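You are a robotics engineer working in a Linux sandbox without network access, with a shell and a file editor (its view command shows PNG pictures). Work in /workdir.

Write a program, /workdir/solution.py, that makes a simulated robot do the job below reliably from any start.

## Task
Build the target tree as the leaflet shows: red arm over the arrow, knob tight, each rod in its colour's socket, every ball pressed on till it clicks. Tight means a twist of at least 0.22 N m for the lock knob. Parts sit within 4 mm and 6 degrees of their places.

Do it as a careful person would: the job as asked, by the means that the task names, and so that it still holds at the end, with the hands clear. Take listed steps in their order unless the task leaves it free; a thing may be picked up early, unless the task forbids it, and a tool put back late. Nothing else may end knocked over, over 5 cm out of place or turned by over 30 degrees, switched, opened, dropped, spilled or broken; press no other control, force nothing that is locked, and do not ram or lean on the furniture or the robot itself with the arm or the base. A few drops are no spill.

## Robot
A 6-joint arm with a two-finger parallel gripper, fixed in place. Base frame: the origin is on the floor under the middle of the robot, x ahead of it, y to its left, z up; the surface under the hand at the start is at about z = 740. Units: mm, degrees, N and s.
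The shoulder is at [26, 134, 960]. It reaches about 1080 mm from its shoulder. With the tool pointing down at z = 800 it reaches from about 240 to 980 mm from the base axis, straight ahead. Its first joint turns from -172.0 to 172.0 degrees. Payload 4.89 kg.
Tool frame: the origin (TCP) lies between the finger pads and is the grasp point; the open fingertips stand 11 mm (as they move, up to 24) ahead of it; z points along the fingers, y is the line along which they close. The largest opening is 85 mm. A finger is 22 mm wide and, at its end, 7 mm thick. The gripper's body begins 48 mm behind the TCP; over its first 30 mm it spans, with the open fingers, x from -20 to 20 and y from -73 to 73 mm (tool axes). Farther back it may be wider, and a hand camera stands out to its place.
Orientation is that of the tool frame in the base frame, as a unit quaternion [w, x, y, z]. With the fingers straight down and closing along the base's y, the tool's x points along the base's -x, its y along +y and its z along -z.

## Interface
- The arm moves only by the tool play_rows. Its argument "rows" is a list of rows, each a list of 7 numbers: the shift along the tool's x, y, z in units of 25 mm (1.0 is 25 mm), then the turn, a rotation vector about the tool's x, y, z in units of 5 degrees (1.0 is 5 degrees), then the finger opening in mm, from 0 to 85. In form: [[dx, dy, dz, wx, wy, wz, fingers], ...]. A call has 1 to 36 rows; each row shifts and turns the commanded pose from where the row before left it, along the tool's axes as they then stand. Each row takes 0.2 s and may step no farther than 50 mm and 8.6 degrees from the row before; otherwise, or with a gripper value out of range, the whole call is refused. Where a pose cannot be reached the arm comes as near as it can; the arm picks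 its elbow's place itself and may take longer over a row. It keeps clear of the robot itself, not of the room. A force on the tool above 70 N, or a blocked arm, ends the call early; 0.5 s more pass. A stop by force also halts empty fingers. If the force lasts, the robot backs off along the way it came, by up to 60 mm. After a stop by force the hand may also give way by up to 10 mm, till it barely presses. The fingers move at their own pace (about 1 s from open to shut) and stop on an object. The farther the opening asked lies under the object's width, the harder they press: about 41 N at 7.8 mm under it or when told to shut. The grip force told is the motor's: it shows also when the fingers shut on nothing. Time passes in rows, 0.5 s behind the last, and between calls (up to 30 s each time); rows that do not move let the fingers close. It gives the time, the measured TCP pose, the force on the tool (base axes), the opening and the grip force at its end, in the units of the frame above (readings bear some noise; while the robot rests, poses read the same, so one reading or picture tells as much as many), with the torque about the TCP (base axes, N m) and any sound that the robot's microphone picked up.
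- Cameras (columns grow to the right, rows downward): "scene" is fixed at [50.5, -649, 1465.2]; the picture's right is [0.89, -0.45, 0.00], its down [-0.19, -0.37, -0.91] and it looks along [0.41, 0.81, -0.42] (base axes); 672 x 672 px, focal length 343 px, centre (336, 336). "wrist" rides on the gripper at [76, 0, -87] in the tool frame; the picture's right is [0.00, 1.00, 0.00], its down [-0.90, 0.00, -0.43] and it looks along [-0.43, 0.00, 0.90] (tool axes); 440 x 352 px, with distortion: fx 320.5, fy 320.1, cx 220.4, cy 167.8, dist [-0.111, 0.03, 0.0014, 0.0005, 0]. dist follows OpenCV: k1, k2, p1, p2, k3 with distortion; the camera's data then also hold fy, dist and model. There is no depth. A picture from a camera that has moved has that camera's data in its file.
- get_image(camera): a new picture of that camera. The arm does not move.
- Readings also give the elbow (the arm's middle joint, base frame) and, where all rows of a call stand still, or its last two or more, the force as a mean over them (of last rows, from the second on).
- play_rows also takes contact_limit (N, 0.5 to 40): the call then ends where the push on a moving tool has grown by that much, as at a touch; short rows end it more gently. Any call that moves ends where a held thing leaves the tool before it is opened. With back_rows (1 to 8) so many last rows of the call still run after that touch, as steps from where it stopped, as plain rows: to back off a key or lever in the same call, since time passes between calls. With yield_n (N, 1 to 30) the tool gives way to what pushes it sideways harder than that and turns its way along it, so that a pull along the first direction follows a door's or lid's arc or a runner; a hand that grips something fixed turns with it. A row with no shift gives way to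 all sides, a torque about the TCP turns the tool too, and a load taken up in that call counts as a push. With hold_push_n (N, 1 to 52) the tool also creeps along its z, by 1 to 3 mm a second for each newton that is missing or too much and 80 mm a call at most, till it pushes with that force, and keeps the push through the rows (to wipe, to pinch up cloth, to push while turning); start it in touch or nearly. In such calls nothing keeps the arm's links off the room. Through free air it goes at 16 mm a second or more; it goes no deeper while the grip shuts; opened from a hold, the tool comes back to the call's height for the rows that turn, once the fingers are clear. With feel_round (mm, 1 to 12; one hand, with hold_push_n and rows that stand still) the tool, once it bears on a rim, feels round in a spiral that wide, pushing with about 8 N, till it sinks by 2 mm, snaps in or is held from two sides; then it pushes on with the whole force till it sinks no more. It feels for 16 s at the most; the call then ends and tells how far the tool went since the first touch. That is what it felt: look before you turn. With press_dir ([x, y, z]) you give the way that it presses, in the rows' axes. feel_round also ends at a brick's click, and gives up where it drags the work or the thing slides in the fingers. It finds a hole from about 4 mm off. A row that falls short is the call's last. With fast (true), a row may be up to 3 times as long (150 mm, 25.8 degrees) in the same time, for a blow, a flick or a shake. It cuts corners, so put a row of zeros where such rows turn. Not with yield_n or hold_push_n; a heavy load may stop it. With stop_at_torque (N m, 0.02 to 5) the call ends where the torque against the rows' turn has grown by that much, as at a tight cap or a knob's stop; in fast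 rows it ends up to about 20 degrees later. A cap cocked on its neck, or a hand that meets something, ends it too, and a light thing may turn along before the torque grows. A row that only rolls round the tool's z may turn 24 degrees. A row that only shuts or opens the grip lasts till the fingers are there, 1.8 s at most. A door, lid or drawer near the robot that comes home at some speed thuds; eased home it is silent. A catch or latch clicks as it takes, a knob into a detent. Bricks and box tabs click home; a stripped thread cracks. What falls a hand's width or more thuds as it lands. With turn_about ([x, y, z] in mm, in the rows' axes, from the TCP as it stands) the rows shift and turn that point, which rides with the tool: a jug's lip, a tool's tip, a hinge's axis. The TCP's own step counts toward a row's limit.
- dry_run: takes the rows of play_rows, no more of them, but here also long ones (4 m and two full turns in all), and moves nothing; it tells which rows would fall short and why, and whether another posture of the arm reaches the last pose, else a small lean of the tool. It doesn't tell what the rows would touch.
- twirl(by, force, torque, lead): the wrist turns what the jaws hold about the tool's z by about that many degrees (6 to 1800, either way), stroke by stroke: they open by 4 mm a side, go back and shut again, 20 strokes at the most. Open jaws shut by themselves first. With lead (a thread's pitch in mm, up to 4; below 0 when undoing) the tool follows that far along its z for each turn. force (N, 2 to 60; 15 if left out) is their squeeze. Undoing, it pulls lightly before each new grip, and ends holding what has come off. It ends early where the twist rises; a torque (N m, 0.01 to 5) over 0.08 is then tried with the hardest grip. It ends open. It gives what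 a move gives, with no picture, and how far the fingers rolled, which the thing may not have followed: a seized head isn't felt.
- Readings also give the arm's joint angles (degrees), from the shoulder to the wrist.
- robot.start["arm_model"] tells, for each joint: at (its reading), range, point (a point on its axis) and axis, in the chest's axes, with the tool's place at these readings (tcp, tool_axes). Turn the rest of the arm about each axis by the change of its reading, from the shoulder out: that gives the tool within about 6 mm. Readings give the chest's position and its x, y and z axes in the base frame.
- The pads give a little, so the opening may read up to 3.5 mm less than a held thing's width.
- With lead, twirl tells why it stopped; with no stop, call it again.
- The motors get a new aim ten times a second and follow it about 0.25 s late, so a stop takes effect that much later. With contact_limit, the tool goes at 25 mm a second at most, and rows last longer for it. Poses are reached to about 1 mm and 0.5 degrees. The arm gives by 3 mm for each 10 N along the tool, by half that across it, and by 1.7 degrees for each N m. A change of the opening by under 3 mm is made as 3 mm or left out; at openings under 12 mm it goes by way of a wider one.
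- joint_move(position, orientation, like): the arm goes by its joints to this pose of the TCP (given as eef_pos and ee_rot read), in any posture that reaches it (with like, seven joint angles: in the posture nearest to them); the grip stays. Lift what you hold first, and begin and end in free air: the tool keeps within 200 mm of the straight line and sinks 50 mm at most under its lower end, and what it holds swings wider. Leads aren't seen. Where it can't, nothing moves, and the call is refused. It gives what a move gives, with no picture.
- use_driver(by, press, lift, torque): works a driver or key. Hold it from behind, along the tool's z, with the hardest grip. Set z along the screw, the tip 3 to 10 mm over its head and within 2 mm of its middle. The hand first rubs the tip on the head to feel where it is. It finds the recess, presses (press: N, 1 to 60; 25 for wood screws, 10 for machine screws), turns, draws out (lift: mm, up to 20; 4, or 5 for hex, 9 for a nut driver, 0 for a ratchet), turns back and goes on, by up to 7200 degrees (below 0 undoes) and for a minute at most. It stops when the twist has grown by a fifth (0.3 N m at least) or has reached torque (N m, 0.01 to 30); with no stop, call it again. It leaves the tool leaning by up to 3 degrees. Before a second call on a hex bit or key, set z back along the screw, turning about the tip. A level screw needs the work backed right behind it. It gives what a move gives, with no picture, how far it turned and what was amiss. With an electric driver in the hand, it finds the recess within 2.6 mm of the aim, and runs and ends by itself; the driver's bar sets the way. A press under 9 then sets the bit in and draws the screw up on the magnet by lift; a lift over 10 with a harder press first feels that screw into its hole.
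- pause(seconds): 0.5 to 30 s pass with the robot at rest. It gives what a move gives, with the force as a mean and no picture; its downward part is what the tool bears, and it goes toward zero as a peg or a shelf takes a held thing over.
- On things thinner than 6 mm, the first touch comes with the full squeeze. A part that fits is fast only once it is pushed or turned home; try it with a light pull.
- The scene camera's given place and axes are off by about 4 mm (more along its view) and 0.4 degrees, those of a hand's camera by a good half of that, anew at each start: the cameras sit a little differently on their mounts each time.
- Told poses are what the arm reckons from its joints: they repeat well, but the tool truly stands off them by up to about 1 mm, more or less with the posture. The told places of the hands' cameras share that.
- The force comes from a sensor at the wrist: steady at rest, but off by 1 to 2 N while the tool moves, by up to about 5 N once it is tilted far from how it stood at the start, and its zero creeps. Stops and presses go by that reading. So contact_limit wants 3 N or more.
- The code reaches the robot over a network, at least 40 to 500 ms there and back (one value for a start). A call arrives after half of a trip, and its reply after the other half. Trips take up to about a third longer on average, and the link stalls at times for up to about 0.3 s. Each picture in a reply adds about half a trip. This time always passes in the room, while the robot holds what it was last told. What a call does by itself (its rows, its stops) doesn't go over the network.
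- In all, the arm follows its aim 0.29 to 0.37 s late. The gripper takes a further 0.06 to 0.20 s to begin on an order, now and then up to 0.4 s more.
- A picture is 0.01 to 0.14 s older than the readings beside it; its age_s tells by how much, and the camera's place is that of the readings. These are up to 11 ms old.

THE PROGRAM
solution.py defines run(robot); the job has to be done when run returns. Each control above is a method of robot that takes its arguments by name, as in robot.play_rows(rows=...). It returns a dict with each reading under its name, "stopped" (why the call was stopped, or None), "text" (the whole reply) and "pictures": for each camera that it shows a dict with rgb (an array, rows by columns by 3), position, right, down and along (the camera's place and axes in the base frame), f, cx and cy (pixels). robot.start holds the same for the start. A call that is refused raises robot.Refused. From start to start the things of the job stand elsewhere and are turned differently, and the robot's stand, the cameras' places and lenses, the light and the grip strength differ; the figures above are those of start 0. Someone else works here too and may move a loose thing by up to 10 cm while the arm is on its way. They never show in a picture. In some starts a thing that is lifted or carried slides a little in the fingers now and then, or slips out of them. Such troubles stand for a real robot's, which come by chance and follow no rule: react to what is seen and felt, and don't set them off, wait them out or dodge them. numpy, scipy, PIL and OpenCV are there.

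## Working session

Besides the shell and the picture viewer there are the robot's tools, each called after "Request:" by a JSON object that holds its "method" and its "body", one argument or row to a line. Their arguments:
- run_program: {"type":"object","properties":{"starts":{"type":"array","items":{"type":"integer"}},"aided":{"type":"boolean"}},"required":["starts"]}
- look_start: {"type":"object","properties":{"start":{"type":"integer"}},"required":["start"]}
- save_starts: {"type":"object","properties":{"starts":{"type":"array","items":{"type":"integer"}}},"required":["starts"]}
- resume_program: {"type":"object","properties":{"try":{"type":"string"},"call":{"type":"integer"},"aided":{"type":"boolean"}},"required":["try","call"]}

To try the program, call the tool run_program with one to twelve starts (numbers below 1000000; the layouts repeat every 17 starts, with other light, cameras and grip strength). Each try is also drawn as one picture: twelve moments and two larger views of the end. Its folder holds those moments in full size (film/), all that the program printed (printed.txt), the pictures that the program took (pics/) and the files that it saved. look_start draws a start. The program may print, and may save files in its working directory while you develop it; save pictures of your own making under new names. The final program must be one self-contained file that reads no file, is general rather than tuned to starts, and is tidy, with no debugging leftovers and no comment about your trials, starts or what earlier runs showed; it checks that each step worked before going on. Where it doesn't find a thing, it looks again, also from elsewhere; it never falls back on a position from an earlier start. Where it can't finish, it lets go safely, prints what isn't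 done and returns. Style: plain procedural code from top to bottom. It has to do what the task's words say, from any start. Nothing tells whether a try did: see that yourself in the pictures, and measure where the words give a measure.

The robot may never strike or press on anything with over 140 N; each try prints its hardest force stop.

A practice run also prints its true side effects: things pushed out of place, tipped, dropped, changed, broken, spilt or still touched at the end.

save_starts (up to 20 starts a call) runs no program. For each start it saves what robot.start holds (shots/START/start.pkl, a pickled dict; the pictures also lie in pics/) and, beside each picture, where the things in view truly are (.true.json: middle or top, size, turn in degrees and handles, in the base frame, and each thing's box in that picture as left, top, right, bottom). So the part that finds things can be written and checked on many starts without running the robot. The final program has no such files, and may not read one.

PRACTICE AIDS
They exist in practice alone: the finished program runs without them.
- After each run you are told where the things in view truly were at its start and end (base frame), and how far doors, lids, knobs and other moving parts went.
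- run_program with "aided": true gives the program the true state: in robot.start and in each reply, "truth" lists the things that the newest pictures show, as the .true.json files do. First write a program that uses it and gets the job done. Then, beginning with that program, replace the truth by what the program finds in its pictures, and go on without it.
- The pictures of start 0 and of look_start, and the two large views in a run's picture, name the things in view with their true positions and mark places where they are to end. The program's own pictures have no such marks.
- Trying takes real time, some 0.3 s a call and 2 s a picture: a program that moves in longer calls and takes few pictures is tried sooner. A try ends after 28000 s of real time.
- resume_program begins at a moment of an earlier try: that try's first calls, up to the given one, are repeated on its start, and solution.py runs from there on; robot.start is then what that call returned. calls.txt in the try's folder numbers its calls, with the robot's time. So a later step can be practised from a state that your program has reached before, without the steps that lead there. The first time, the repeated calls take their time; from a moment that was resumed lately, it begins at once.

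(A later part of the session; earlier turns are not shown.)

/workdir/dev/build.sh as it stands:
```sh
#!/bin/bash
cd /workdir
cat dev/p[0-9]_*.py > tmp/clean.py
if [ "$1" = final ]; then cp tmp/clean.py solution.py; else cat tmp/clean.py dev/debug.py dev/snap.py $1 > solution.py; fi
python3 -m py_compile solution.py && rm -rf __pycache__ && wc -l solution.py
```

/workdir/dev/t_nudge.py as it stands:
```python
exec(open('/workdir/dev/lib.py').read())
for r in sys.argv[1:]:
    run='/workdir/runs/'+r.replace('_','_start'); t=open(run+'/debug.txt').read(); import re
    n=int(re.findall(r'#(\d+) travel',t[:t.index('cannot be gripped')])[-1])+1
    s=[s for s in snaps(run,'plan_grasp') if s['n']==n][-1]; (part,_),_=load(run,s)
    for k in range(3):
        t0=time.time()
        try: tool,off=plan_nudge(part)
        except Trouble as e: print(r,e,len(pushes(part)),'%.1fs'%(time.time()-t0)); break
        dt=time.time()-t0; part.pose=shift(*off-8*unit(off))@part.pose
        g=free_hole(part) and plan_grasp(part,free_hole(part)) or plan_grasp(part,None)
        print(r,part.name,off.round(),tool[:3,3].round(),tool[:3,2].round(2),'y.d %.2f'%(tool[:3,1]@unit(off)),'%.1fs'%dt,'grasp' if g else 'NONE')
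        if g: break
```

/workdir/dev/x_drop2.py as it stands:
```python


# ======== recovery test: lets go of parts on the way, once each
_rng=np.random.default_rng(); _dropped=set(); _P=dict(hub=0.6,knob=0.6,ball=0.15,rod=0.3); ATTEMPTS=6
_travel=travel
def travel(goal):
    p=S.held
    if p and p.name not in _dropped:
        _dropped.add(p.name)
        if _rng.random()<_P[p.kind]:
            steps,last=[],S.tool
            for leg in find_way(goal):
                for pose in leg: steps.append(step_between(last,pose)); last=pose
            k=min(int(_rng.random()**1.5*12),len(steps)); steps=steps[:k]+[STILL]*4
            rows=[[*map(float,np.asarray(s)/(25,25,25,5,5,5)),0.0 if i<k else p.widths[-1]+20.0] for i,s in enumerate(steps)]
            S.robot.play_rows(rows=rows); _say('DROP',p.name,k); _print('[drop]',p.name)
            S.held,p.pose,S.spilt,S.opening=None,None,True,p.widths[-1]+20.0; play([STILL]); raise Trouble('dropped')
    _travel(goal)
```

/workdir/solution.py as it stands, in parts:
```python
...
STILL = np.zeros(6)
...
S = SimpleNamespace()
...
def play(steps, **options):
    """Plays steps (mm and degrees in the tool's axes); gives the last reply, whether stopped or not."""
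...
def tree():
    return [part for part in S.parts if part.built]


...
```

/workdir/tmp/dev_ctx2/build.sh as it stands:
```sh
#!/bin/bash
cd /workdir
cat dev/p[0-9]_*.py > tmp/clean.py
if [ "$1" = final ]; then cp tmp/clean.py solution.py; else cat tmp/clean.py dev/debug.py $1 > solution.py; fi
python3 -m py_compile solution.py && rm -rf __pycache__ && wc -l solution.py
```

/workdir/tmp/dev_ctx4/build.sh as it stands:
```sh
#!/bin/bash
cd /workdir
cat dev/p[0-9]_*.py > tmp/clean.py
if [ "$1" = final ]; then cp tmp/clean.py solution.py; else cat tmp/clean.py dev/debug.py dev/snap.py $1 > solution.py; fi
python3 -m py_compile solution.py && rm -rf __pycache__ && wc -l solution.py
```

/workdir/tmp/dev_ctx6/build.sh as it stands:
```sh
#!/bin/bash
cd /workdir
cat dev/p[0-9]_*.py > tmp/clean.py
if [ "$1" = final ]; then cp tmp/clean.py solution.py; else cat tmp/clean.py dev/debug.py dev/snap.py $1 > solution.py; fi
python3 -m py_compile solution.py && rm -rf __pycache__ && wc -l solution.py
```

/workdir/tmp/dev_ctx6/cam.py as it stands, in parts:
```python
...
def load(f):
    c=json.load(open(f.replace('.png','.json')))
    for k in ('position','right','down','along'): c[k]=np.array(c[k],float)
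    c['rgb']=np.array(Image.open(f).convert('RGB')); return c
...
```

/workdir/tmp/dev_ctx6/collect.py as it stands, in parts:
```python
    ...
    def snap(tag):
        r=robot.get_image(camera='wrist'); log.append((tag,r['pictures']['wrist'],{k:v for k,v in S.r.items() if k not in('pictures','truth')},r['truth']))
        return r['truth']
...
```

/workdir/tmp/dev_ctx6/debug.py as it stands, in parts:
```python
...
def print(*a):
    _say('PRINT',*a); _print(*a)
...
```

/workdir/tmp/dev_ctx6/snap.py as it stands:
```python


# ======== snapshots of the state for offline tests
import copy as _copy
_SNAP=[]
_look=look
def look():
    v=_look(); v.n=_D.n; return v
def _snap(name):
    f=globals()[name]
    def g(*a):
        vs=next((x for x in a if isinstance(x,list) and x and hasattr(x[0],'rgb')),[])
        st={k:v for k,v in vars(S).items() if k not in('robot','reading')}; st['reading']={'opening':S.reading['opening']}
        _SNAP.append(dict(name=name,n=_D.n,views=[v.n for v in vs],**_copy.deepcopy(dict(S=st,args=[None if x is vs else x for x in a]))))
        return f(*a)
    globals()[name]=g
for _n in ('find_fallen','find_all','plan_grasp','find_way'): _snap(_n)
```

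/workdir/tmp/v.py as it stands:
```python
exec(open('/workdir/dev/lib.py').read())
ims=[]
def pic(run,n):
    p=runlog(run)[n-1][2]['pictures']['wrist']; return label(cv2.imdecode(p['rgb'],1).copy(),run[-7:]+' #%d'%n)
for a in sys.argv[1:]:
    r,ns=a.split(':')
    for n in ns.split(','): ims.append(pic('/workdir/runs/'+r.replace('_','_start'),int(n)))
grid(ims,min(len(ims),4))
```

```bash
cd /workdir; cat > dev/mkresume.py <<'E'
# mkresume.py RUN N: builds a solution.py that goes on from the last snapshot at call N of that run
import sys,pickle,base64,os
s=[s for s in pickle.load(open('runs/%s/snap.pkl'%sys.argv[1],'rb')) if s['n']==int(sys.argv[2])][-1]
open('tmp/x_res.py','w').write('''
import base64 as _b64
def begin(robot):
    vars(S).clear(); vars(S).update(_pickle.loads(_b64.b64decode(%r))); S.robot=robot; play([STILL])
ATTEMPTS=4
_adv=advance; _n0=[]
def advance(f):
    _n0.append(len(tree()))
    if len(tree())>=_n0[0]+%s: S.done=True; return
    _adv(f)
'''%(base64.b64encode(pickle.dumps(s['S'])),sys.argv[3] if len(sys.argv)>3 else 1))
os.system('dev/build.sh tmp/x_res.py')
E
grep -n "^28[1-3]" runs/020_start65/calls.txt | cut -c1-100; head -3 runs/020_start65/calls.txt | cut -c1-150; python3 dev/mkresume.py 020_start65 282 2
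```

```text
281:281 765.8 s play_rows
282:282 766.2 s get_image
283:283 791.0 s play_rows
1 1.3 s play_rows
2 4.8 s play_rows
3 5.3 s get_image
1598 solution.py
```

Request:
{"method": "resume_program", "body": {
  "try": "020_start65",
  "call": 282,
  "aided": true
}}

```text
start 65: the program ran to its end; ended at 1225 s after 141 calls; force stops 0; side effects: none; picture: runs/021_start65/film.png
truly, at the start (base frame, mm): target tree foot middle [619.0, 513.0, 784.0], turned 64.0 degrees; five-arm hub middle [392.0, 585.0, 757.0], turned 21.0 degrees; red target rod middle [869.0, 290.0, 778.0], turned -50.0 degrees; blue target rod middle [956.0, 186.0, 800.0], turned -50.0 degrees; yellow target rod middle [840.0, 324.0, 785.0], turned -50.0 degrees; green target rod middle [898.0, 255.0, 808.0], turned -50.0 degrees; orange target rod middle [927.0, 221.0, 793.0], turned -50.0 degrees; lock knob middle [647.0, 371.0, 764.0], turned -20.0 degrees; target ball middle [697.0, 152.0, 756.0], turned 35.0 degrees; target ball middle [771.0, 340.0, 756.0], turned 80.0 degrees; target ball middle [685.0, 415.0, 756.0], turned -28.0 degrees; target ball middle [688.0, 300.0, 756.0], turned -48.0 degrees; target ball middle [514.0, 432.0, 756.0], turned 123.0 degrees; large target ball middle [1042.0, 303.0, 761.0], turned -66.0 degrees
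truly, at the end (base frame, mm): target tree foot middle [618.0, 513.0, 784.0], turned 61.0 degrees; five-arm hub middle [622.0, 511.0, 802.0], turned 60.0 degrees; red target rod middle [869.0, 290.0, 778.0], turned -50.0 degrees; blue target rod middle [668.0, 558.0, 846.0], turned 122.0 degrees; yellow target rod middle [840.0, 324.0, 785.0], turned -50.0 degrees; green target rod middle [547.0, 505.0, 853.0], turned -16.0 degrees; orange target rod middle [605.0, 450.0, 840.0], turned -30.0 degrees; lock knob middle [618.0, 513.0, 841.0], turned 84.0 degrees; target ball middle [771.0, 340.0, 756.0], turned 80.0 degrees; target ball middle [685.0, 415.0, 756.0], turned -28.0 degrees; target ball middle [688.0, 300.0, 756.0], turned -48.0 degrees; target ball middle [514.0, 432.0, 756.0], turned 123.0 degrees; large target ball middle [618.0, 513.0, 878.0], turned -26.0 degrees; ball holder middle [798.0, 185.0, 745.0], turned -46.0 degrees; target tree leaflet middle [896.0, 635.0, 873.0], turned -55.0 degrees; rod holder middle [898.0, 255.0, 752.0], turned -50.0 degrees
the blue rod cannot be gripped where it is
built 6 of 13; sim 1225 s, real 449 s, calls 141
```

```bash
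cd /workdir; grep -n "plan_grasp \|find_fallen \|PRINT\|PICK\|PUT_DOWN\|MOUNT\|nudge\|SURVEY" runs/021_start65/debug.txt | cut -c1-190 | head -50
```

```text
8:    find_fallen 1.6s ('0.65', array([812.5, 265.3, 748. ]), 'err[ 1.  -1.5 -1.2] tilt 91.4/91')
10:    plan_grasp 6.0s None
12:    plan_grasp 5.8s None
14:    plan_grasp 7.5s None
25:    find_fallen 2.3s ('0.73', array([848. , 230.7, 748. ]), 'err[ 0.5 -1.1 -0.6] tilt 91.4/91')
27:    plan_grasp 6.3s None
29:    plan_grasp 6.6s None
31:    plan_grasp 8.3s None
42:    find_fallen 2.1s ('0.77', array([885.9, 191. , 748. ]), 'err[ 0.4 -0.8 -1.2] tilt 91.3/91')
44:    plan_grasp 5.3s None
46:    plan_grasp 5.0s None
48:    plan_grasp 6.6s None
59:    find_fallen 2.4s ('0.78', array([893.5, 182.7, 748. ]), 'err[ 0.6 -1.5 -1.2] tilt 91.2/91')
61:    plan_grasp 5.6s None
63:    plan_grasp 5.6s None
65:    plan_grasp 7.3s None
76:    find_fallen 2.9s ('0.76', array([936.8, 138.5, 748. ]), 'err[ 0.3 -1.4 -1.1] tilt 91.5/91')
78:    plan_grasp 6.0s None
80:    plan_grasp 5.8s None
82:    plan_grasp 6.1s ('lean -90 h53 bite 4 o30', 'roll 44 tilt 1', 'move')
83:PICK blue rod
93:PUT_DOWN blue rod
99:PRINT the blue rod cannot be gripped where it is
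101:SURVEY 
122:    find_fallen 2.9s ('0.76', array([336.7, 633.7, 748. ]), 'err[ 1.  -0.7 -0.9] tilt 91.1/91')
129:    find_fallen 2.6s ('0.75', array([336.9, 633.6, 748. ]), 'err[ 1.2 -0.6 -0.8] tilt 90.9/91')
131:    plan_grasp 3.2s ('lean -60 h62 bite -2 o30', 'roll 151 tilt 31', 'seat')
132:PICK blue rod
142:MOUNT blue rod
165:    find_fallen 2.4s ('0.93', array([927.2, 220.5, 774. ]), 'err[ 0.1 -0.7 -0.1] tilt 0.1/0')
167:    plan_grasp 0.2s ('lean -0 h47 bite 12 o30', 'roll -2 tilt 0', 'seat')
168:PICK orange rod
178:MOUNT orange rod
```

```bash
cd /workdir; sed -n 14,21p runs/021_start65/debug.txt | cut -c1-170;  sed -n 31,36p runs/021_start65/debug.txt | cut -c1-170; sed -n 48,53p runs/021_start65/debug.txt | cut -c1-170; sed -n 65,70p runs/021_start65/debug.txt | cut -c1-170; python3 tmp/v.py 021_65:5,15,25,35
```

```text
    plan_grasp 7.5s None
  #8 travel 6  t 810.2 [733.1, 335.0, 839.5] F [1.4, 1.4, -0.3] o 0.0  
  #9 straight 5 {'contact_limit': 6} t 814.7 [772.5, 311.6, 767.5] F [1.1, 1.9, -0.2] o 0.0  
  #10 straight 32 {'contact_limit': 6} t 818.4 [814.0, 267.7, 767.9] F [0.8, 1.4, 0.3] o 0.0  stopped in row 15: CONTACT
  #11 straight 9  t 821.3 [775.7, 289.9, 839.5] F [1.1, 1.2, 0.1] o 0.0  
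  #12 travel 21  t 826.7 [853.5, 221.8, 847.3] F [0.2, 0.5, -0.3] o 0.0  
  #14 travel 12  t 830.8 [853.3, 221.1, 827.7] F [0.0, 0.3, 0.5] o 0.0  
  #16 travel 11  t 834.7 [853.0, 221.0, 846.4] F [0.2, 0.6, -0.4] o 0.0  
    plan_grasp 8.3s None
  #18 travel 26  t 866.7 [749.7, 308.8, 826.1] F [1.8, 1.3, -0.1] o 0.0  
  #19 straight 5 {'contact_limit': 6} t 871.2 [802.4, 278.6, 766.1] F [1.5, 1.5, 0.1] o 0.0  
  #20 straight 26 {'contact_limit': 6} t 875.4 [847.9, 227.7, 766.0] F [3.3, 1.2, 0.2] o 0.0  stopped in row 16: CONTACT
  #21 straight 9  t 878.3 [795.7, 258.4, 824.9] F [1.7, 1.6, -0.2] o 0.0  
  #22 travel 10  t 881.5 [893.7, 180.5, 847.5] F [0.3, 0.5, -0.4] o 0.0  
    plan_grasp 6.6s None
  #28 travel 26  t 917.3 [785.5, 267.1, 826.0] F [1.5, 1.4, -0.3] o 0.0  
  #29 straight 5 {'contact_limit': 6} t 921.8 [836.1, 237.9, 767.3] F [2.6, 1.8, -0.1] o 0.0  stopped in row 5: CONTACT
  #30 straight 20 {'contact_limit': 6} t 924.3 [853.5, 217.0, 767.5] F [1.8, 1.2, -0.2] o 0.0  stopped in row 8: CONTACT
  #31 straight 9  t 927.2 [802.5, 247.8, 827.2] F [1.8, 1.2, -0.4] o 0.0  
  #32 travel 10  t 930.3 [901.0, 171.0, 847.8] F [0.4, 0.4, -0.3] o 0.0  
    plan_grasp 7.3s None
  #38 travel 26  t 967.0 [793.8, 258.6, 825.8] F [1.8, 1.2, -0.3] o 0.0  
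  #39 straight 5 {'contact_limit': 6} t 971.4 [846.3, 228.0, 765.7] F [1.4, 1.1, 0.0] o 0.0  
  #40 straight 17 {'contact_limit': 6} t 975.8 [896.6, 170.8, 766.3] F [1.8, 1.2, -0.3] o 0.0  stopped in row 17: CONTACT
  #41 straight 9  t 978.6 [844.9, 201.6, 825.2] F [2.0, 1.1, -0.3] o 0.0  
  #42 travel 10  t 981.7 [944.3, 125.1, 847.7] F [0.1, 0.7, -0.2] o 0.0  
```

View /workdir/tmp/m.png

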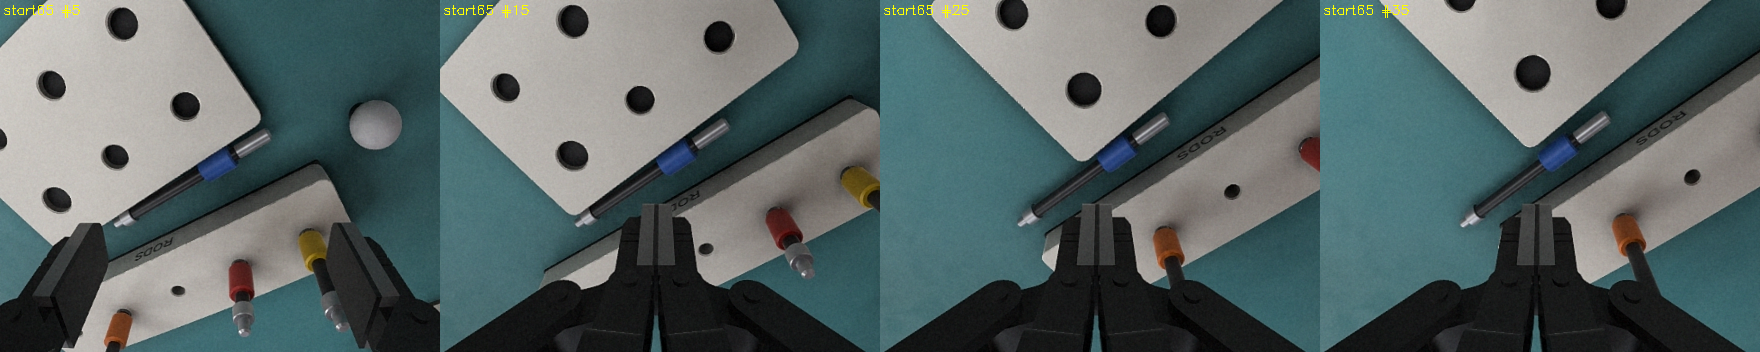

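```bash
cd /workdir; dev/build.sh dev/x_drop2.py; rm -rf tmp/dev_ctx6; cp -r dev tmp/dev_ctx6
```

```text
1606 solution.py
```

Request:
{"method": "run_program", "body": {
  "starts": [73,74,75,76,77,78,79,80,81,82],
  "aided": true
}}

```text
start 73: the program ran to its end; ended at 16 s after 14 calls; force stops 0; side effects: none; picture: runs/022_start73/film.png
truly, at the start (base frame, mm): target tree foot middle [505.0, 329.0, 784.0], turned -114.0 degrees; five-arm hub middle [326.0, 465.0, 757.0], turned 141.0 degrees; blue target rod middle [837.0, 119.0, 800.0], turned -47.0 degrees; green target rod middle [776.0, 185.0, 808.0], turned -47.0 degrees; orange target rod middle [807.0, 152.0, 793.0], turned -47.0 degrees; lock knob middle [360.0, 305.0, 764.0], turned -147.0 degrees; target ball middle [474.0, 187.0, 756.0], turned -14.0 degrees; target ball middle [567.0, 63.0, 756.0], turned 168.0 degrees; target ball middle [734.0, 14.0, 756.0], turned -63.0 degrees; target ball middle [563.0, 198.0, 756.0], turned -67.0 degrees; large target ball middle [637.0, 290.0, 761.0], turned -97.0 degrees; ball holder middle [658.0, 120.0, 745.0], turned -45.0 degrees
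truly, at the end (base frame, mm): target tree foot middle [505.0, 329.0, 784.0], turned -114.0 degrees; five-arm hub middle [326.0, 465.0, 757.0], turned 141.0 degrees; blue target rod middle [837.0, 119.0, 800.0], turned -47.0 degrees; green target rod middle [776.0, 185.0, 808.0], turned -47.0 degrees; orange target rod middle [807.0, 152.0, 793.0], turned -47.0 degrees; lock knob middle [360.0, 305.0, 764.0], turned -147.0 degrees; target ball middle [474.0, 187.0, 756.0], turned -14.0 degrees; target ball middle [567.0, 63.0, 756.0], turned 168.0 degrees; target ball middle [734.0, 14.0, 756.0], turned -63.0 degrees; target ball middle [603.0, 427.0, 756.0], turned -132.0 degrees; target ball middle [563.0, 198.0, 756.0], turned -67.0 degrees; large target ball middle [637.0, 290.0, 761.0], turned -97.0 degrees
the arm did not get where it should
the arm did not get where it should
the arm did not get where it should
the arm did not get where it should
the arm did not get where it should
the arm did not get where it should
Not done: hub, lock knob, large ball, green rod, blue rod, orange rod, yellow rod, red rod, ball for the red rod, ball for the yellow rod, ball for the orange rod, ball for the blue rod, ball for the green rod
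built 0 of 13; sim 16 s, real 15 s, calls 14

start 74: the program ran to its end; ended at 2188 s after 890 calls; force stops 0; side effects: none; picture: runs/022_start74/film.png
truly, at the start (base frame, mm): target tree foot middle [592.0, 467.0, 784.0], turned -54.0 degrees; five-arm hub middle [440.0, 683.0, 757.0], turned -157.0 degrees; red target rod middle [793.0, 345.0, 778.0], turned -37.0 degrees; blue target rod middle [901.0, 263.0, 800.0], turned -37.0 degrees; yellow target rod middle [757.0, 372.0, 785.0], turned -37.0 degrees; green target rod middle [829.0, 318.0, 808.0], turned -37.0 degrees; orange target rod middle [865.0, 290.0, 793.0], turned -37.0 degrees; lock knob middle [526.0, 317.0, 764.0], turned -96.0 degrees; target ball middle [713.0, 441.0, 756.0], turned -21.0 degrees; target ball middle [709.0, 65.0, 756.0], turned -2.0 degrees; target ball middle [422.0, 418.0, 756.0], turned 125.0 degrees; target ball middle [896.0, 128.0, 756.0], turned -75.0 degrees; target ball middle [567.0, 267.0, 756.0], turned -60.0 degrees; large target ball middle [779.0, 110.0, 761.0], turned 157.0 degrees
truly, at the end (base frame, mm): target tree foot middle [592.0, 467.0, 784.0], turned -54.0 degrees; five-arm hub middle [588.0, 464.0, 802.0], turned -54.0 degrees; blue target rod middle [921.0, 294.0, 765.0], turned -12.0 degrees; yellow target rod middle [652.0, 468.0, 833.0], turned 139.0 degrees; green target rod middle [614.0, 535.0, 853.0], turned -16.0 degrees; orange target rod middle [541.0, 504.0, 840.0], turned 48.0 degrees; lock knob middle [592.0, 467.0, 841.0], turned 66.0 degrees; target ball middle [714.0, 436.0, 756.0], turned -8.0 degrees; target ball middle [709.0, 65.0, 756.0], turned -2.0 degrees; target ball middle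 [422.0, 418.0, 756.0], turned 125.0 degrees; target ball middle [896.0, 128.0, 756.0], turned -75.0 degrees; target ball middle [567.0, 267.0, 756.0], turned -60.0 degrees; large target ball middle [592.0, 467.0, 878.0], turned 82.0 degrees; rod holder middle [829.0, 318.0, 752.0], turned -37.0 degrees; ball holder middle [693.0, 226.0, 745.0], turned -45.0 degrees; target tree leaflet middle [802.0, 581.0, 873.0], turned -47.0 degrees
[drop] hub
dropped
[slid] hub [-0.4  0.   0.6  0.1 -0.3 -4.6]
[drop] lock knob
dropped
[slid] lock knob [-0.1 -0.2  0.7 -0.2  1.5  9.1]
[drop] large ball
dropped
[drop] blue rod
dropped
the blue rod cannot be gripped or pushed where it is
the blue rod cannot be gripped or pushed where it is
the blue rod cannot be gripped or pushed where it is
[drop] yellow rod
dropped
[slid] yellow rod [-2.5  0.  -3.4  0.   2.1 -0. ]
[slid] yellow rod [-1.2  0.6  5.5  0.2 -7.7  5.6]
[slid] yellow rod [-2.2 -0.4 -0.8  0.1  0.3 -3. ]
the blue rod cannot be gripped or pushed where it is
the blue rod cannot be gripped or pushed where it is
[drop] red rod
dropped
the blue rod cannot be gripped or pushed where it is
the blue rod cannot be gripped or pushed where it is
the blue rod cannot be gripped or pushed where it is
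the blue rod cannot be gripped or pushed where it is
the blue rod cannot be gripped or pushed where it is
the blue rod cannot be gripped or pushed where it is
Not done: blue rod, ball for the red rod, ball for the yellow rod, ball for the orange rod, ball for the blue rod, ball for the green rod
built 7 of 13; sim 2188 s, real 2605 s, calls 890

start 75: the program ran to its end; ended at 1662 s after 626 calls; force stops 0; side effects: none; picture: runs/022_start75/film.png
truly, at the start (base frame, mm): target tree foot middle [625.0, 486.0, 784.0], turned -145.0 degrees; five-arm hub middle [346.0, 502.0, 757.0], turned 66.0 degrees; blue target rod middle [908.0, 204.0, 800.0], turned -48.0 degrees; yellow target rod middle [787.0, 337.0, 785.0], turned -48.0 degrees; green target rod middle [847.0, 270.0, 808.0], turned -48.0 degrees; orange target rod middle [877.0, 237.0, 793.0], turned -48.0 degrees; lock knob middle [541.0, 559.0, 764.0], turned -29.0 degrees; target ball middle [625.0, 170.0, 756.0], turned 88.0 degrees; large target ball middle [694.0, 318.0, 761.0], turned -61.0 degrees; ball holder middle [693.0, 226.0, 745.0], turned -45.0 degrees
truly, at the end (base frame, mm): target tree foot middle [625.0, 486.0, 784.0], turned -145.0 degrees; five-arm hub middle [622.0, 490.0, 802.0], turned -146.0 degrees; blue target rod middle [560.0, 467.0, 846.0], turned 14.0 degrees; green target rod middle [692.0, 462.0, 853.0], turned -38.0 degrees; orange target rod middle [797.0, 181.0, 747.0], turned -47.0 degrees; lock knob middle [625.0, 486.0, 841.0], turned 65.0 degrees; target ball middle [990.0, 338.0, 756.0], turned -63.0 degrees; target ball middle [625.0, 170.0, 756.0], turned 88.0 degrees; large target ball middle [625.0, 486.0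, 878.0], turned -85.0 degrees; ball holder middle [697.0, 227.0, 745.0], turned -44.0 degrees; rod holder middle [847.0, 271.0, 752.0], turned -48.0 degrees; target tree leaflet middle [819.0, 598.0, 873.0], turned -39.0 degrees
[drop] blue rod
dropped
[drop] orange rod
dropped
the hand touched something on its way to the orange rod
the hand touched something on its way to the orange rod
the hand touched something on its way to the orange rod
[drop] red rod
dropped
the hand touched something on its way to the orange rod
the hand touched something on its way to the orange rod
the hand touched something on its way to the orange rod
the hand touched something on its way to the orange rod
the hand touched something on its way to the orange rod
the hand touched something on its way to the orange rod
Not done: orange rod, ball for the red rod, ball for the yellow rod, ball for the orange rod, ball for the blue rod, ball for the green rod
built 7 of 13; sim 1662 s, real 1837 s, calls 626

start 76: the program ran to its end; ended at 1055 s after 500 calls; force stops 0; side effects: none; picture: runs/022_start76/film.png
truly, at the start (base frame, mm): target tree foot middle [534.0, 497.0, 784.0], turned -49.0 degrees; five-arm hub middle [347.0, 640.0, 757.0], turned -169.0 degrees; red target rod middle [735.0, 340.0, 778.0], turned -48.0 degrees; blue target rod middle [826.0, 240.0, 800.0], turned -48.0 degrees; yellow target rod middle [705.0, 373.0, 785.0], turned -48.0 degrees; green target rod middle [765.0, 306.0, 808.0], turned -48.0 degrees; orange target rod middle [795.0, 273.0, 793.0], turned -48.0 degrees; lock knob middle [497.0, 613.0, 764.0], turned -88.0 degrees; target ball middle [800.0, 124.0, 756.0], turned -125.0 degrees; target ball middle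 [936.0, 341.0, 756.0], turned 165.0 degrees; target ball middle [519.0, 343.0, 756.0], turned 74.0 degrees; target ball middle [692.0, 97.0, 756.0], turned 126.0 degrees; target ball middle [421.0, 411.0, 756.0], turned 159.0 degrees; large target ball middle [689.0, 468.0, 761.0], turned -142.0 degrees; ball holder middle [658.0, 262.0, 745.0], turned -45.0 degrees; rod holder middle [765.0, 306.0, 752.0], turned -48.0 degrees
truly, at the end (base frame, mm): target tree foot middle [534.0, 497.0, 784.0], turned -49.0 degrees; five-arm hub middle [531.0, 494.0, 802.0], turned -49.0 degrees; red target rod middle [491.0, 460.0, 827.0], turned -54.0 degrees; blue target rod middle [560.0, 435.0, 846.0], turned -19.0 degrees; yellow target rod middle [594.0, 502.0, 833.0], turned -27.0 degrees; green target rod middle [550.0, 566.0, 853.0], turned -23.0 degrees; orange target rod middle [480.0, 530.0, 840.0], turned -13.0 degrees; lock knob middle [534.0, 497.0, 841.0], turned -10.0 degrees; target ball middle [618.0, 504.0, 877.0], turned -98.0 degrees; target ball middle [456.0, 545.0, 890.0], turned -161.0 degrees; target ball middle [476.0, 447.0, 864.0], turned 88.0 degrees; target ball middle [558.0, 600.0, 916.0], turned 126.0 degrees; target ball middle [573.0, 405.0, 903.0], turned 3.0 degrees; large target ball middle [534.0, 497.0, 878.0], turned -138.0 degrees; target tree leaflet middle [752.0, 668.0, 873.0], turned -37.0 degrees; ball holder middle [658.0, 262.0, 745.0], turned -45.0 degrees
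[drop] red rod
dropped
[drop] ball for the yellow rod
dropped
[drop] ball for the blue rod
dropped
[slid] ball for the green rod [-4.   0.3  0.4 -0.  -1.7  0.1]
built 13 of 13; sim 1055 s, real 1360 s, calls 500

start 77: the program ran to its end; ended at 1523 s after 576 calls; force stops 0; side effects: none; picture: runs/022_start77/film.png
truly, at the start (base frame, mm): target tree foot middle [571.0, 364.0, 784.0], turned 148.0 degrees; five-arm hub middle [504.0, 551.0, 757.0], turned -52.0 degrees; red target rod middle [821.0, 298.0, 778.0], turned -41.0 degrees; blue target rod middle [924.0, 210.0, 800.0], turned -41.0 degrees; yellow target rod middle [787.0, 327.0, 785.0], turned -41.0 degrees; green target rod middle [855.0, 269.0, 808.0], turned -41.0 degrees; orange target rod middle [889.0, 239.0, 793.0], turned -41.0 degrees; lock knob middle [438.0, 448.0, 764.0], turned 64.0 degrees; target ball middle [662.0, 421.0, 756.0], turned 91.0 degrees; target ball middle [847.0, 118.0, 756.0], turned -68.0 degrees; target ball middle [657.0, 298.0, 756.0], turned 24.0 degrees; target ball middle [695.0, 486.0, 756.0], turned 140.0 degrees; target ball middle [596.0, 229.0, 756.0], turned -46.0 degrees; large target ball middle [844.0, 7.0, 761.0], turned 142.0 degrees; ball holder middle [728.0, 191.0, 745.0], turned -45.0 degrees
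truly, at the end (base frame, mm): target tree foot middle [571.0, 364.0, 784.0], turned 148.0 degrees; five-arm hub middle [573.0, 368.0, 802.0], turned 148.0 degrees; red target rod middle [601.0, 412.0, 827.0], turned -13.0 degrees; blue target rod middle [527.0, 416.0, 846.0], turned 14.0 degrees; yellow target rod middle [515.0, 341.0, 833.0], turned -22.0 degrees; green target rod middle [576.0, 293.0, 853.0], turned -41.0 degrees; orange target rod middle [633.0, 349.0, 840.0], turned -38.0 degrees; lock knob middle [571.0, 364.0, 841.0], turned 147.0 degrees; target ball middle [493.0, 332.0, 877.0], turned 19.0 degrees; target ball middle [660.0, 342.0, 890.0], turned -65.0 degrees; target ball middle [579.0, 258.0, 916.0], turned -164.0 degrees; target ball middle [507.0, 440.0, 903.0], turned 22.0 degrees; target ball middle [612.0, 430.0, 864.0], turned -45.0 degrees; large target ball middle [571.0, 364.0, 878.0], turned 88.0 degrees; ball holder middle [728.0, 191.0, 745.0], turned -45.0 degrees; rod holder middle [855.0, 269.0, 752.0], turned -41.0 degrees
[drop] hub
dropped
[drop] lock knob
dropped
[drop] large ball
dropped
[drop] yellow rod
dropped
[slid] yellow rod [-0.9 -0.2 -4.3 -0.1  7.1  1.6]
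built 13 of 13; sim 1523 s, real 1717 s, calls 576

start 78: the program ran to its end; ended at 1003 s after 450 calls; force stops 0; side effects: none; picture: runs/022_start78/film.png
truly, at the start (base frame, mm): target tree foot middle [539.0, 332.0, 784.0], turned 134.0 degrees; five-arm hub middle [456.0, 524.0, 757.0], turned 151.0 degrees; red target rod middle [808.0, 330.0, 778.0], turned -41.0 degrees; blue target rod middle [910.0, 241.0, 800.0], turned -41.0 degrees; yellow target rod middle [774.0, 360.0, 785.0], turned -41.0 degrees; green target rod middle [842.0, 301.0, 808.0], turned -41.0 degrees; orange target rod middle [876.0, 271.0, 793.0], turned -41.0 degrees; lock knob middle [547.0, 463.0, 764.0], turned 22.0 degrees; target ball middle [749.0, 41.0, 756.0], turned 109.0 degrees; target ball middle [873.0, 106.0, 756.0], turned -19.0 degrees; target ball middle [1011.0, 229.0, 756.0], turned 48.0 degrees; target ball middle [607.0, 267.0, 756.0], turned 18.0 degrees; target ball middle [646.0, 293.0, 756.0], turned -43.0 degrees; large target ball middle [671.0, 381.0, 761.0], turned -53.0 degrees; ball holder middle [728.0, 191.0, 745.0], turned -45.0 degrees
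truly, at the end (base frame, mm): target tree foot middle [539.0, 331.0, 784.0], turned 135.0 degrees; five-arm hub middle [542.0, 335.0, 802.0], turned 135.0 degrees; red target rod middle [578.0, 372.0, 827.0], turned -37.0 degrees; blue target rod middle [508.0, 392.0, 846.0], turned 9.0 degrees; yellow target rod middle [480.0, 322.0, 833.0], turned -28.0 degrees; green target rod middle [529.0, 261.0, 853.0], turned -43.0 degrees; orange target rod middle [596.0, 303.0, 840.0], turned -55.0 degrees; lock knob middle [539.0, 331.0, 841.0], turned -34.0 degrees; target ball middle [524.0, 226.0, 916.0], turned 125.0 degrees; target ball middle [621.0, 290.0, 890.0], turned -14.0 degrees; target ball middle [493.0, 420.0, 903.0], turned 70.0 degrees; target ball middle [456.0, 318.0, 877.0], turned -65.0 degrees; target ball middle [593.0, 387.0, 864.0], turned 107.0 degrees; large target ball middle [539.0, 331.0, 878.0], turned -48.0 degrees; ball holder middle [728.0, 191.0, 745.0], turned -45.0 degrees; rod holder middle [842.0, 301.0, 752.0], turned -41.0 degrees
[drop] lock knob
dropped
built 13 of 13; sim 1003 s, real 1295 s, calls 450

start 79: the program ran to its end; ended at 1025 s after 419 calls; force stops 0; side effects: none; picture: runs/022_start79/film.png
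truly, at the start (base frame, mm): target tree foot middle [543.0, 376.0, 784.0], turned 82.0 degrees; five-arm hub middle [416.0, 502.0, 757.0], turned -26.0 degrees; red target rod middle [818.0, 278.0, 778.0], turned -42.0 degrees; blue target rod middle [918.0, 188.0, 800.0], turned -42.0 degrees; yellow target rod middle [785.0, 308.0, 785.0], turned -42.0 degrees; green target rod middle [852.0, 248.0, 808.0], turned -42.0 degrees; orange target rod middle [885.0, 218.0, 793.0], turned -42.0 degrees; lock knob middle [531.0, 533.0, 764.0], turned 92.0 degrees; target ball middle [717.0, 377.0, 756.0], turned -134.0 degrees; target ball middle [610.0, 149.0, 756.0], turned 68.0 degrees; target ball middle [743.0, 47.0, 756.0], turned -52.0 degrees; target ball middle [876.0, 330.0, 756.0], turned 62.0 degrees; target ball middle [980.0, 404.0, 756.0], turned -105.0 degrees; large target ball middle [620.0, 273.0, 761.0], turned -56.0 degrees; ball holder middle [728.0, 191.0, 745.0], turned -45.0 degrees
truly, at the end (base frame, mm): target tree foot middle [543.0, 376.0, 784.0], turned 82.0 degrees; five-arm hub middle [547.0, 375.0, 802.0], turned 81.0 degrees; red target rod middle [599.0, 368.0, 827.0], turned -34.0 degrees; blue target rod middle [573.0, 436.0, 846.0], turned 1.0 degrees; yellow target rod middle [500.0, 418.0, 833.0], turned -3.0 degrees; green target rod middle [480.0, 344.0, 853.0], turned -27.0 degrees; orange target rod middle [553.0, 313.0, 840.0], turned -38.0 degrees; lock knob middle [543.0, 376.0, 841.0], turned 168.0 degrees; target ball middle [619.0, 365.0, 864.0], turned -149.0 degrees; target ball middle [483.0, 436.0, 877.0], turned 111.0 degrees; target ball middle [587.0, 465.0, 903.0], turned -11.0 degrees; target ball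 middle [557.0, 285.0, 890.0], turned 47.0 degrees; target ball middle [448.0, 328.0, 916.0], turned -114.0 degrees; large target ball middle [543.0, 376.0, 878.0], turned -47.0 degrees; ball holder middle [728.0, 191.0, 745.0], turned -45.0 degrees; target tree leaflet middle [734.0, 663.0, 873.0], turned -53.0 degrees
[drop] blue rod
dropped
the ball for the orange rod is not where it was seen
built 13 of 13; sim 1024 s, real 1248 s, calls 419

start 80: the program ran to its end; ended at 1351 s after 634 calls; force stops 0; side effects: none; picture: runs/022_start80/film.png
truly, at the start (base frame, mm): target tree foot middle [615.0, 466.0, 784.0], turned 62.0 degrees; five-arm hub middle [456.0, 380.0, 757.0], turned -89.0 degrees; red target rod middle [774.0, 329.0, 778.0], turned -45.0 degrees; blue target rod middle [870.0, 234.0, 800.0], turned -45.0 degrees; yellow target rod middle [742.0, 361.0, 785.0], turned -45.0 degrees; green target rod middle [806.0, 297.0, 808.0], turned -45.0 degrees; orange target rod middle [838.0, 265.0, 793.0], turned -45.0 degrees; lock knob middle [514.0, 275.0, 764.0], turned -32.0 degrees; target ball middle [787.0, 89.0, 756.0], turned -107.0 degrees; target ball middle [766.0, 253.0, 756.0], turned -142.0 degrees; target ball middle [812.0, 178.0, 756.0], turned -90.0 degrees; target ball middle [683.0, 112.0, 756.0], turned -127.0 degrees; target ball middle [578.0, 215.0, 756.0], turned -175.0 degrees; large target ball middle [949.0, 251.0, 761.0], turned 12.0 degrees
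truly, at the end (base frame, mm): target tree foot middle [615.0, 465.0, 784.0], turned 61.0 degrees; five-arm hub middle [619.0, 463.0, 802.0], turned 62.0 degrees; red target rod middle [664.0, 438.0, 827.0], turned -36.0 degrees; blue target rod middle [664.0, 512.0, 846.0], turned 16.0 degrees; yellow target rod middle [589.0, 519.0, 833.0], turned 39.0 degrees; green target rod middle [544.0, 456.0, 853.0], turned -19.0 degrees; orange target rod middle [603.0, 402.0, 840.0], turned -32.0 degrees; lock knob middle [615.0, 465.0, 841.0], turned 41.0 degrees; target ball middle [509.0, 451.0, 916.0], turned 143.0 degrees; target ball middle [687.0, 533.0, 903.0], turned -150.0 degrees; target ball middle [598.0, 375.0, 890.0], turned -67.0 degrees; target ball middle [579.0, 541.0, 877.0], turned -104.0 degrees; target ball middle [682.0, 428.0, 864.0], turned -170.0 degrees; large target ball middle [615.0, 465.0, 878.0], turned -6.0 degrees; target tree leaflet middle [836.0, 611.0, 873.0], turned -57.0 degrees; rod holder middle [813.0, 303.0, 752.0], turned -46.0 degrees
[drop] hub
dropped
[drop] lock knob
dropped
[drop] yellow rod
dropped
[slid] yellow rod [-4.6 -0.2  3.2 -0.  -3.4  1. ]
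[drop] ball for the blue rod
dropped
[drop] ball for the green rod
dropped
built 13 of 13; sim 1351 s, real 1670 s, calls 634

start 81: the program ran to its end; ended at 1462 s after 564 calls; force stops 0; side effects: none; picture: runs/022_start81/film.png
truly, at the start (base frame, mm): target tree foot middle [493.0, 399.0, 784.0], turned -139.0 degrees; five-arm hub middle [377.0, 564.0, 757.0], turned 121.0 degrees; red target rod middle [802.0, 312.0, 778.0], turned -47.0 degrees; blue target rod middle [895.0, 214.0, 800.0], turned -47.0 degrees; yellow target rod middle [771.0, 345.0, 785.0], turned -47.0 degrees; green target rod middle [833.0, 280.0, 808.0], turned -47.0 degrees; orange target rod middle [864.0, 247.0, 793.0], turned -47.0 degrees; lock knob middle [561.0, 575.0, 764.0], turned 107.0 degrees; target ball middle [556.0, 496.0, 756.0], turned 97.0 degrees; target ball middle [877.0, 89.0, 756.0], turned -38.0 degrees; target ball middle [928.0, 74.0, 756.0], turned -44.0 degrees; target ball middle [692.0, 313.0, 756.0], turned 71.0 degrees; target ball middle [729.0, 38.0, 756.0], turned 14.0 degrees; large target ball middle [629.0, 338.0, 761.0], turned -150.0 degrees; ball holder middle [728.0, 191.0, 745.0], turned -45.0 degrees; rod holder middle [833.0, 280.0, 752.0], turned -47.0 degrees
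truly, at the end (base frame, mm): target tree foot middle [493.0, 399.0, 784.0], turned -139.0 degrees; five-arm hub middle [490.0, 402.0, 802.0], turned -139.0 degrees; red target rod middle [456.0, 442.0, 827.0], turned -12.0 degrees; blue target rod middle [431.0, 373.0, 846.0], turned -6.0 degrees; yellow target rod middle [498.0, 339.0, 833.0], turned 62.0 degrees; green target rod middle [563.0, 382.0, 853.0], turned -42.0 degrees; orange target rod middle [526.0, 453.0, 840.0], turned -19.0 degrees; lock knob middle [493.0, 399.0, 841.0], turned -167.0 degrees; target ball middle [597.0, 374.0, 916.0], turned 17.0 degrees; target ball middle [541.0, 477.0, 890.0], turned -2.0 degrees; target ball middle [499.0, 315.0, 877.0], turned -36.0 degrees; target ball middle [443.0, 457.0, 864.0], turned 131.0 degrees; target ball middle [401.0, 361.0, 903.0], turned 62.0 degrees; large target ball middle [493.0, 399.0, 878.0], turned -139.0 degrees; target tree leaflet middle [797.0, 592.0, 873.0], turned -38.0 degrees; ball holder middle [728.0, 191.0, 745.0], turned -45.0 degrees
[drop] hub
dropped
[drop] yellow rod
dropped
[slid] yellow rod [-0.2  0.2  2.  -0.   0.8  0. ]
[drop] ball for the red rod
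dropped
[drop] ball for the blue rod
dropped
built 13 of 13; sim 1462 s, real 1700 s, calls 564

start 82: the program ran to its end; ended at 1282 s after 565 calls; force stops 0; side effects: none; picture: runs/022_start82/film.png
truly, at the start (base frame, mm): target tree foot middle [619.0, 513.0, 784.0], turned 64.0 degrees; five-arm hub middle [392.0, 585.0, 757.0], turned 21.0 degrees; red target rod middle [869.0, 290.0, 778.0], turned -50.0 degrees; blue target rod middle [956.0, 187.0, 800.0], turned -50.0 degrees; yellow target rod middle [840.0, 324.0, 785.0], turned -50.0 degrees; green target rod middle [898.0, 255.0, 808.0], turned -50.0 degrees; orange target rod middle [927.0, 221.0, 793.0], turned -50.0 degrees; lock knob middle [647.0, 371.0, 764.0], turned -20.0 degrees; target ball middle [697.0, 152.0, 756.0], turned 35.0 degrees; target ball middle [771.0, 340.0, 756.0], turned 80.0 degrees; target ball middle [685.0, 415.0, 756.0], turned -28.0 degrees; target ball middle [688.0, 300.0, 756.0], turned -48.0 degrees; target ball middle [514.0, 432.0, 756.0], turned 123.0 degrees; large target ball middle [1042.0, 304.0, 761.0], turned -66.0 degrees; ball holder middle [799.0, 191.0, 745.0], turned -45.0 degrees
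truly, at the end (base frame, mm): target tree foot middle [618.0, 513.0, 784.0], turned 64.0 degrees; five-arm hub middle [622.0, 511.0, 802.0], turned 64.0 degrees; red target rod middle [669.0, 489.0, 827.0], turned -47.0 degrees; blue target rod middle [664.0, 562.0, 846.0], turned 1.0 degrees; yellow target rod middle [589.0, 566.0, 833.0], turned 6.0 degrees; green target rod middle [548.0, 500.0, 853.0], turned -12.0 degrees; orange target rod middle [609.0, 450.0, 840.0], turned 91.0 degrees; lock knob middle [618.0, 513.0, 841.0], turned 82.0 degrees; target ball middle [513.0, 493.0, 916.0], turned 78.0 degrees; target ball middle [686.0, 585.0, 903.0], turned 100.0 degrees; target ball middle [578.0, 587.0, 877.0], turned -15.0 degrees; target ball middle [606.0, 422.0, 890.0], turned -32.0 degrees; target ball middle [687.0, 480.0, 864.0], turned 104.0 degrees; large target ball middle [618.0, 513.0, 878.0], turned -17.0 degrees; target tree leaflet middle [896.0, 636.0, 873.0], turned -55.0 degrees
[slid] lock knob [ 0.6  0.3  4.5 -0.1 -0.6 -0.3]
the blue rod is not where it was seen
the blue rod slipped out of the fingers
[drop] orange rod
dropped
[slid] blue rod [-6.2  0.   8.  -0.  -7.  -0.1]
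[slid] blue rod [-0.  -0.1 -1.3  0.  -6.2  0.2]
[slid] blue rod [-1.2 -0.2 -1.4  0.  -0.3  0.1]
[drop] yellow rod
dropped
built 13 of 13; sim 1282 s, real 1602 s, calls 565
```

```bash
cd /workdir; cut -c1-330 runs/022_start73/debug.txt | head -12; python3 - <<'E'
import pickle,glob,numpy as np
st,log=pickle.load(open('runs/022_start73/log.pkl','rb'))
print({k:v for k,v in st.items() if k in('eef_pos','ee_rot','joint angles','elbow')})
for l in log[:3]: print(l[0],len(l[1]['rows']),l[2]['joint angles'],l[2]['elbow'],l[2]['ee_rot'])
for r in sorted(glob.glob('runs/0[12]*_start*/log.pkl'))[-60:]:
    st,log=pickle.load(open(r,'rb'))
    if isinstance(st,dict) and 'joint angles' in st: print(r[14:16],np.round(st['eef_pos']).astype(int).tolist(),np.round(st['joint angles']).astype(int).tolist()) if abs(st['joint angles'][5]-90)>3 or abs(st['joint angles'][6])>60 or r[14:16] in ('56','73') else None
E
```

```text
  #1 straight 1  t 1.0 [621.1, -136.2, 1080.1] F [0.2, -0.3, -0.3] o 85.2  
SURVEY 
  #2 travel 23  t 4.8 [257.0, 303.4, 1079.8] F [0.0, -0.4, -0.1] o 85.2  out of reach, approached as far as the arm can: row 15 (row 15: the arm would meet the robot's body; short by 25.0 mm and 3.0 degrees)
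PRINT the arm did not get where it should
  #3 straight 6 {'contact_limit': 15} t 5.7 [257.1, 303.4, 1079.9] F [-0.1, -0.7, 0.0] o 85.2  out of reach, approached as far as the arm can: row 1 (row 1: the arm would meet the robot's body; short by 7.0 mm and 0.0 degrees)
SURVEY 
  #4 travel 9  t 6.7 [257.1, 303.4, 1079.9] F [-0.1, -0.6, -0.1] o 85.2  out of reach, approached as far as the arm can: row 1 (row 1: the arm would meet the robot's body; short by 39.0 mm and 8.0 degrees)
PRINT the arm did not get where it should
  #5 straight 5 {'contact_limit': 15} t 7.7 [257.1, 303.4, 1079.9] F [-0.2, -0.5, 0.0] o 85.2  out of reach, approached as far as the arm can: row 1 (row 1: the arm would meet the robot's body; short by 8.0 mm and 0.0 degrees)
SURVEY 
  #6 travel 10  t 8.7 [257.1, 303.4, 1079.9] F [-0.1, -0.6, -0.1] o 85.2  out of reach, approached as far as the arm can: row 1 (row 1: the arm would meet the robot's body; short by 36.0 mm and 1.0 degrees)
PRINT the arm did not get where it should
{'eef_pos': [621.0, -136.1, 1076.5], 'ee_rot': [0.001, 0.0, 1.0, 0.0], 'joint angles': [-27.1, 10.0, 0.0, 88.8, 98.9, 90.0, -27.1], 'elbow': [129.0, -26.9, 1379.0]}
play_rows 1 [-27.1, 10.0, 0.0, 88.4, 98.4, 90.0, -27.1] [129.0, -26.9, 1379.0] [0.001, 0.0, 1.0, 0.0]
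play_rows 23 [35.2, -21.4, 0.0, 116.4, 95.0, 89.9, 9.8] [-70.8, -83.9, 1355.9] [0.0, -0.22, 0.976, 0.001]
play_rows 6 [35.2, -21.4, 0.0, 116.3, 95.0, 89.9, 9.8] [-70.8, -83.9, 1355.9] [0.0, -0.22, 0.976, 0.001]
25 [175, 539, 1022] [64, 8, 0, 99, 107, 90, 64]
42 [165, 569, 1103] [66, 10, 0, 85, 95, 90, 66]
56 [569, 75, 1029] [-7, 3, 0, 104, 107, 90, -7]
59 [148, 521, 1086] [66, 3, 0, 95, 98, 90, 66]
65 [812, 266, 846] [10, 50, 0, 63, 112, 90, 75]
73 [621, -136, 1076] [-27, 10, 0, 89, 99, 90, -27]
```

```bash
cd /workdir; python3 - <<'E'
import pickle,glob,numpy as np
st,log=pickle.load(open('runs/022_start73/log.pkl','rb'))
print(log[1][2]['text'][-700:]); print({k:np.round(v,1).tolist() for k,v in st['arm_model'].items() if k in('range','point')})
J=[]
for r in sorted(glob.glob('runs/0[12]*_start*/log.pkl'))[-42:]:
    st,log=pickle.load(open(r,'rb'))
    J+=[l[2]['joint angles'][:2] for l in log if 'joint angles' in l[2]]
    t=[l[2]['text'].split('out of reach')[1][:130] for l in log if 'out of reach' in l[2].get('text','')]
    if t: print(r[5:16],len(t),t[0])
J=np.array(J)
print([(a,J[(J[:,0]>=a)&(J[:,0]<a+10),1].min()) for a in range(-40,100,10) if ((J[:,0]>=a)&(J[:,0]<a+10)).any()])
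E
ls runs/022_start73/film | head -20
```

```text
clock: 4.8
eef_pos: [257.0, 303.4, 1079.8]
ee_rot: [0.0, -0.22, 0.976, 0.001]
ft_force: [0.0, -0.4, -0.1]
wrist_torque: [0.04, -0.01, 0.0]
opening: 85.2
grip_force: 0.1
joint angles: [35.2, -21.4, 0.0, 116.4, 95.0, 89.9, 9.8]
elbow: [-70.8, -83.9, 1355.9]
out of reach, approached as far as the arm can: row 15 (row 15: the arm would meet the robot's body; short by 25.0 mm and 3.0 degrees)
joints allow a turn about the tool's z of: [160.0, -180.0]
chest position: [0.1, -0.1, 960.0]
chest axes: [[1.0, 0.0001, 0.0], [-0.0001, 1.0, 0.0], [0.0, 0.0, 1.0]]
{'range': [[-170.0, 170.0], [-95.0, 112.0], [0.0, 0.0], [2.0, 164.0], [-66.0, 273.0], [-170.0, 170.0], [-175.0, 175.0]], 'point': [[60.0, 0.0, 0.0], [122.8, 122.9, 0.0], [122.8, 122.9, 0.0], [129.1, -27.5, 418.5], [474.0, -203.8, 358.5], [531.8, -90.7, 358.5], [621.0, -136.2, 258.5]]}
022_start73 13 , approached as far as the arm can: row 15 (row 15: the arm would meet the robot's body; short by 25.0 mm and 3.0 degrees)
joints 
[(-40, np.float64(-18.3)), (-30, np.float64(-6.1)), (-20, np.float64(-18.0)), (-10, np.float64(-10.4)), (0, np.float64(-18.7)), (10, np.float64(-14.3)), (20, np.float64(-15.5)), (30, np.float64(-21.4)), (40, np.float64(-14.4)), (50, np.float64(-5.8)), (60, np.float64(3.1)), (70, np.float64(3.9)), (80, np.float64(43.2))]
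00_0s.png
01_0s.png
02_6s.png
03_6s.png
04_6s.png
05_6s.png
06_12s.png
07_12s.png
08_12s.png
09_12s.png
10_16s.png
11_16s.png
```

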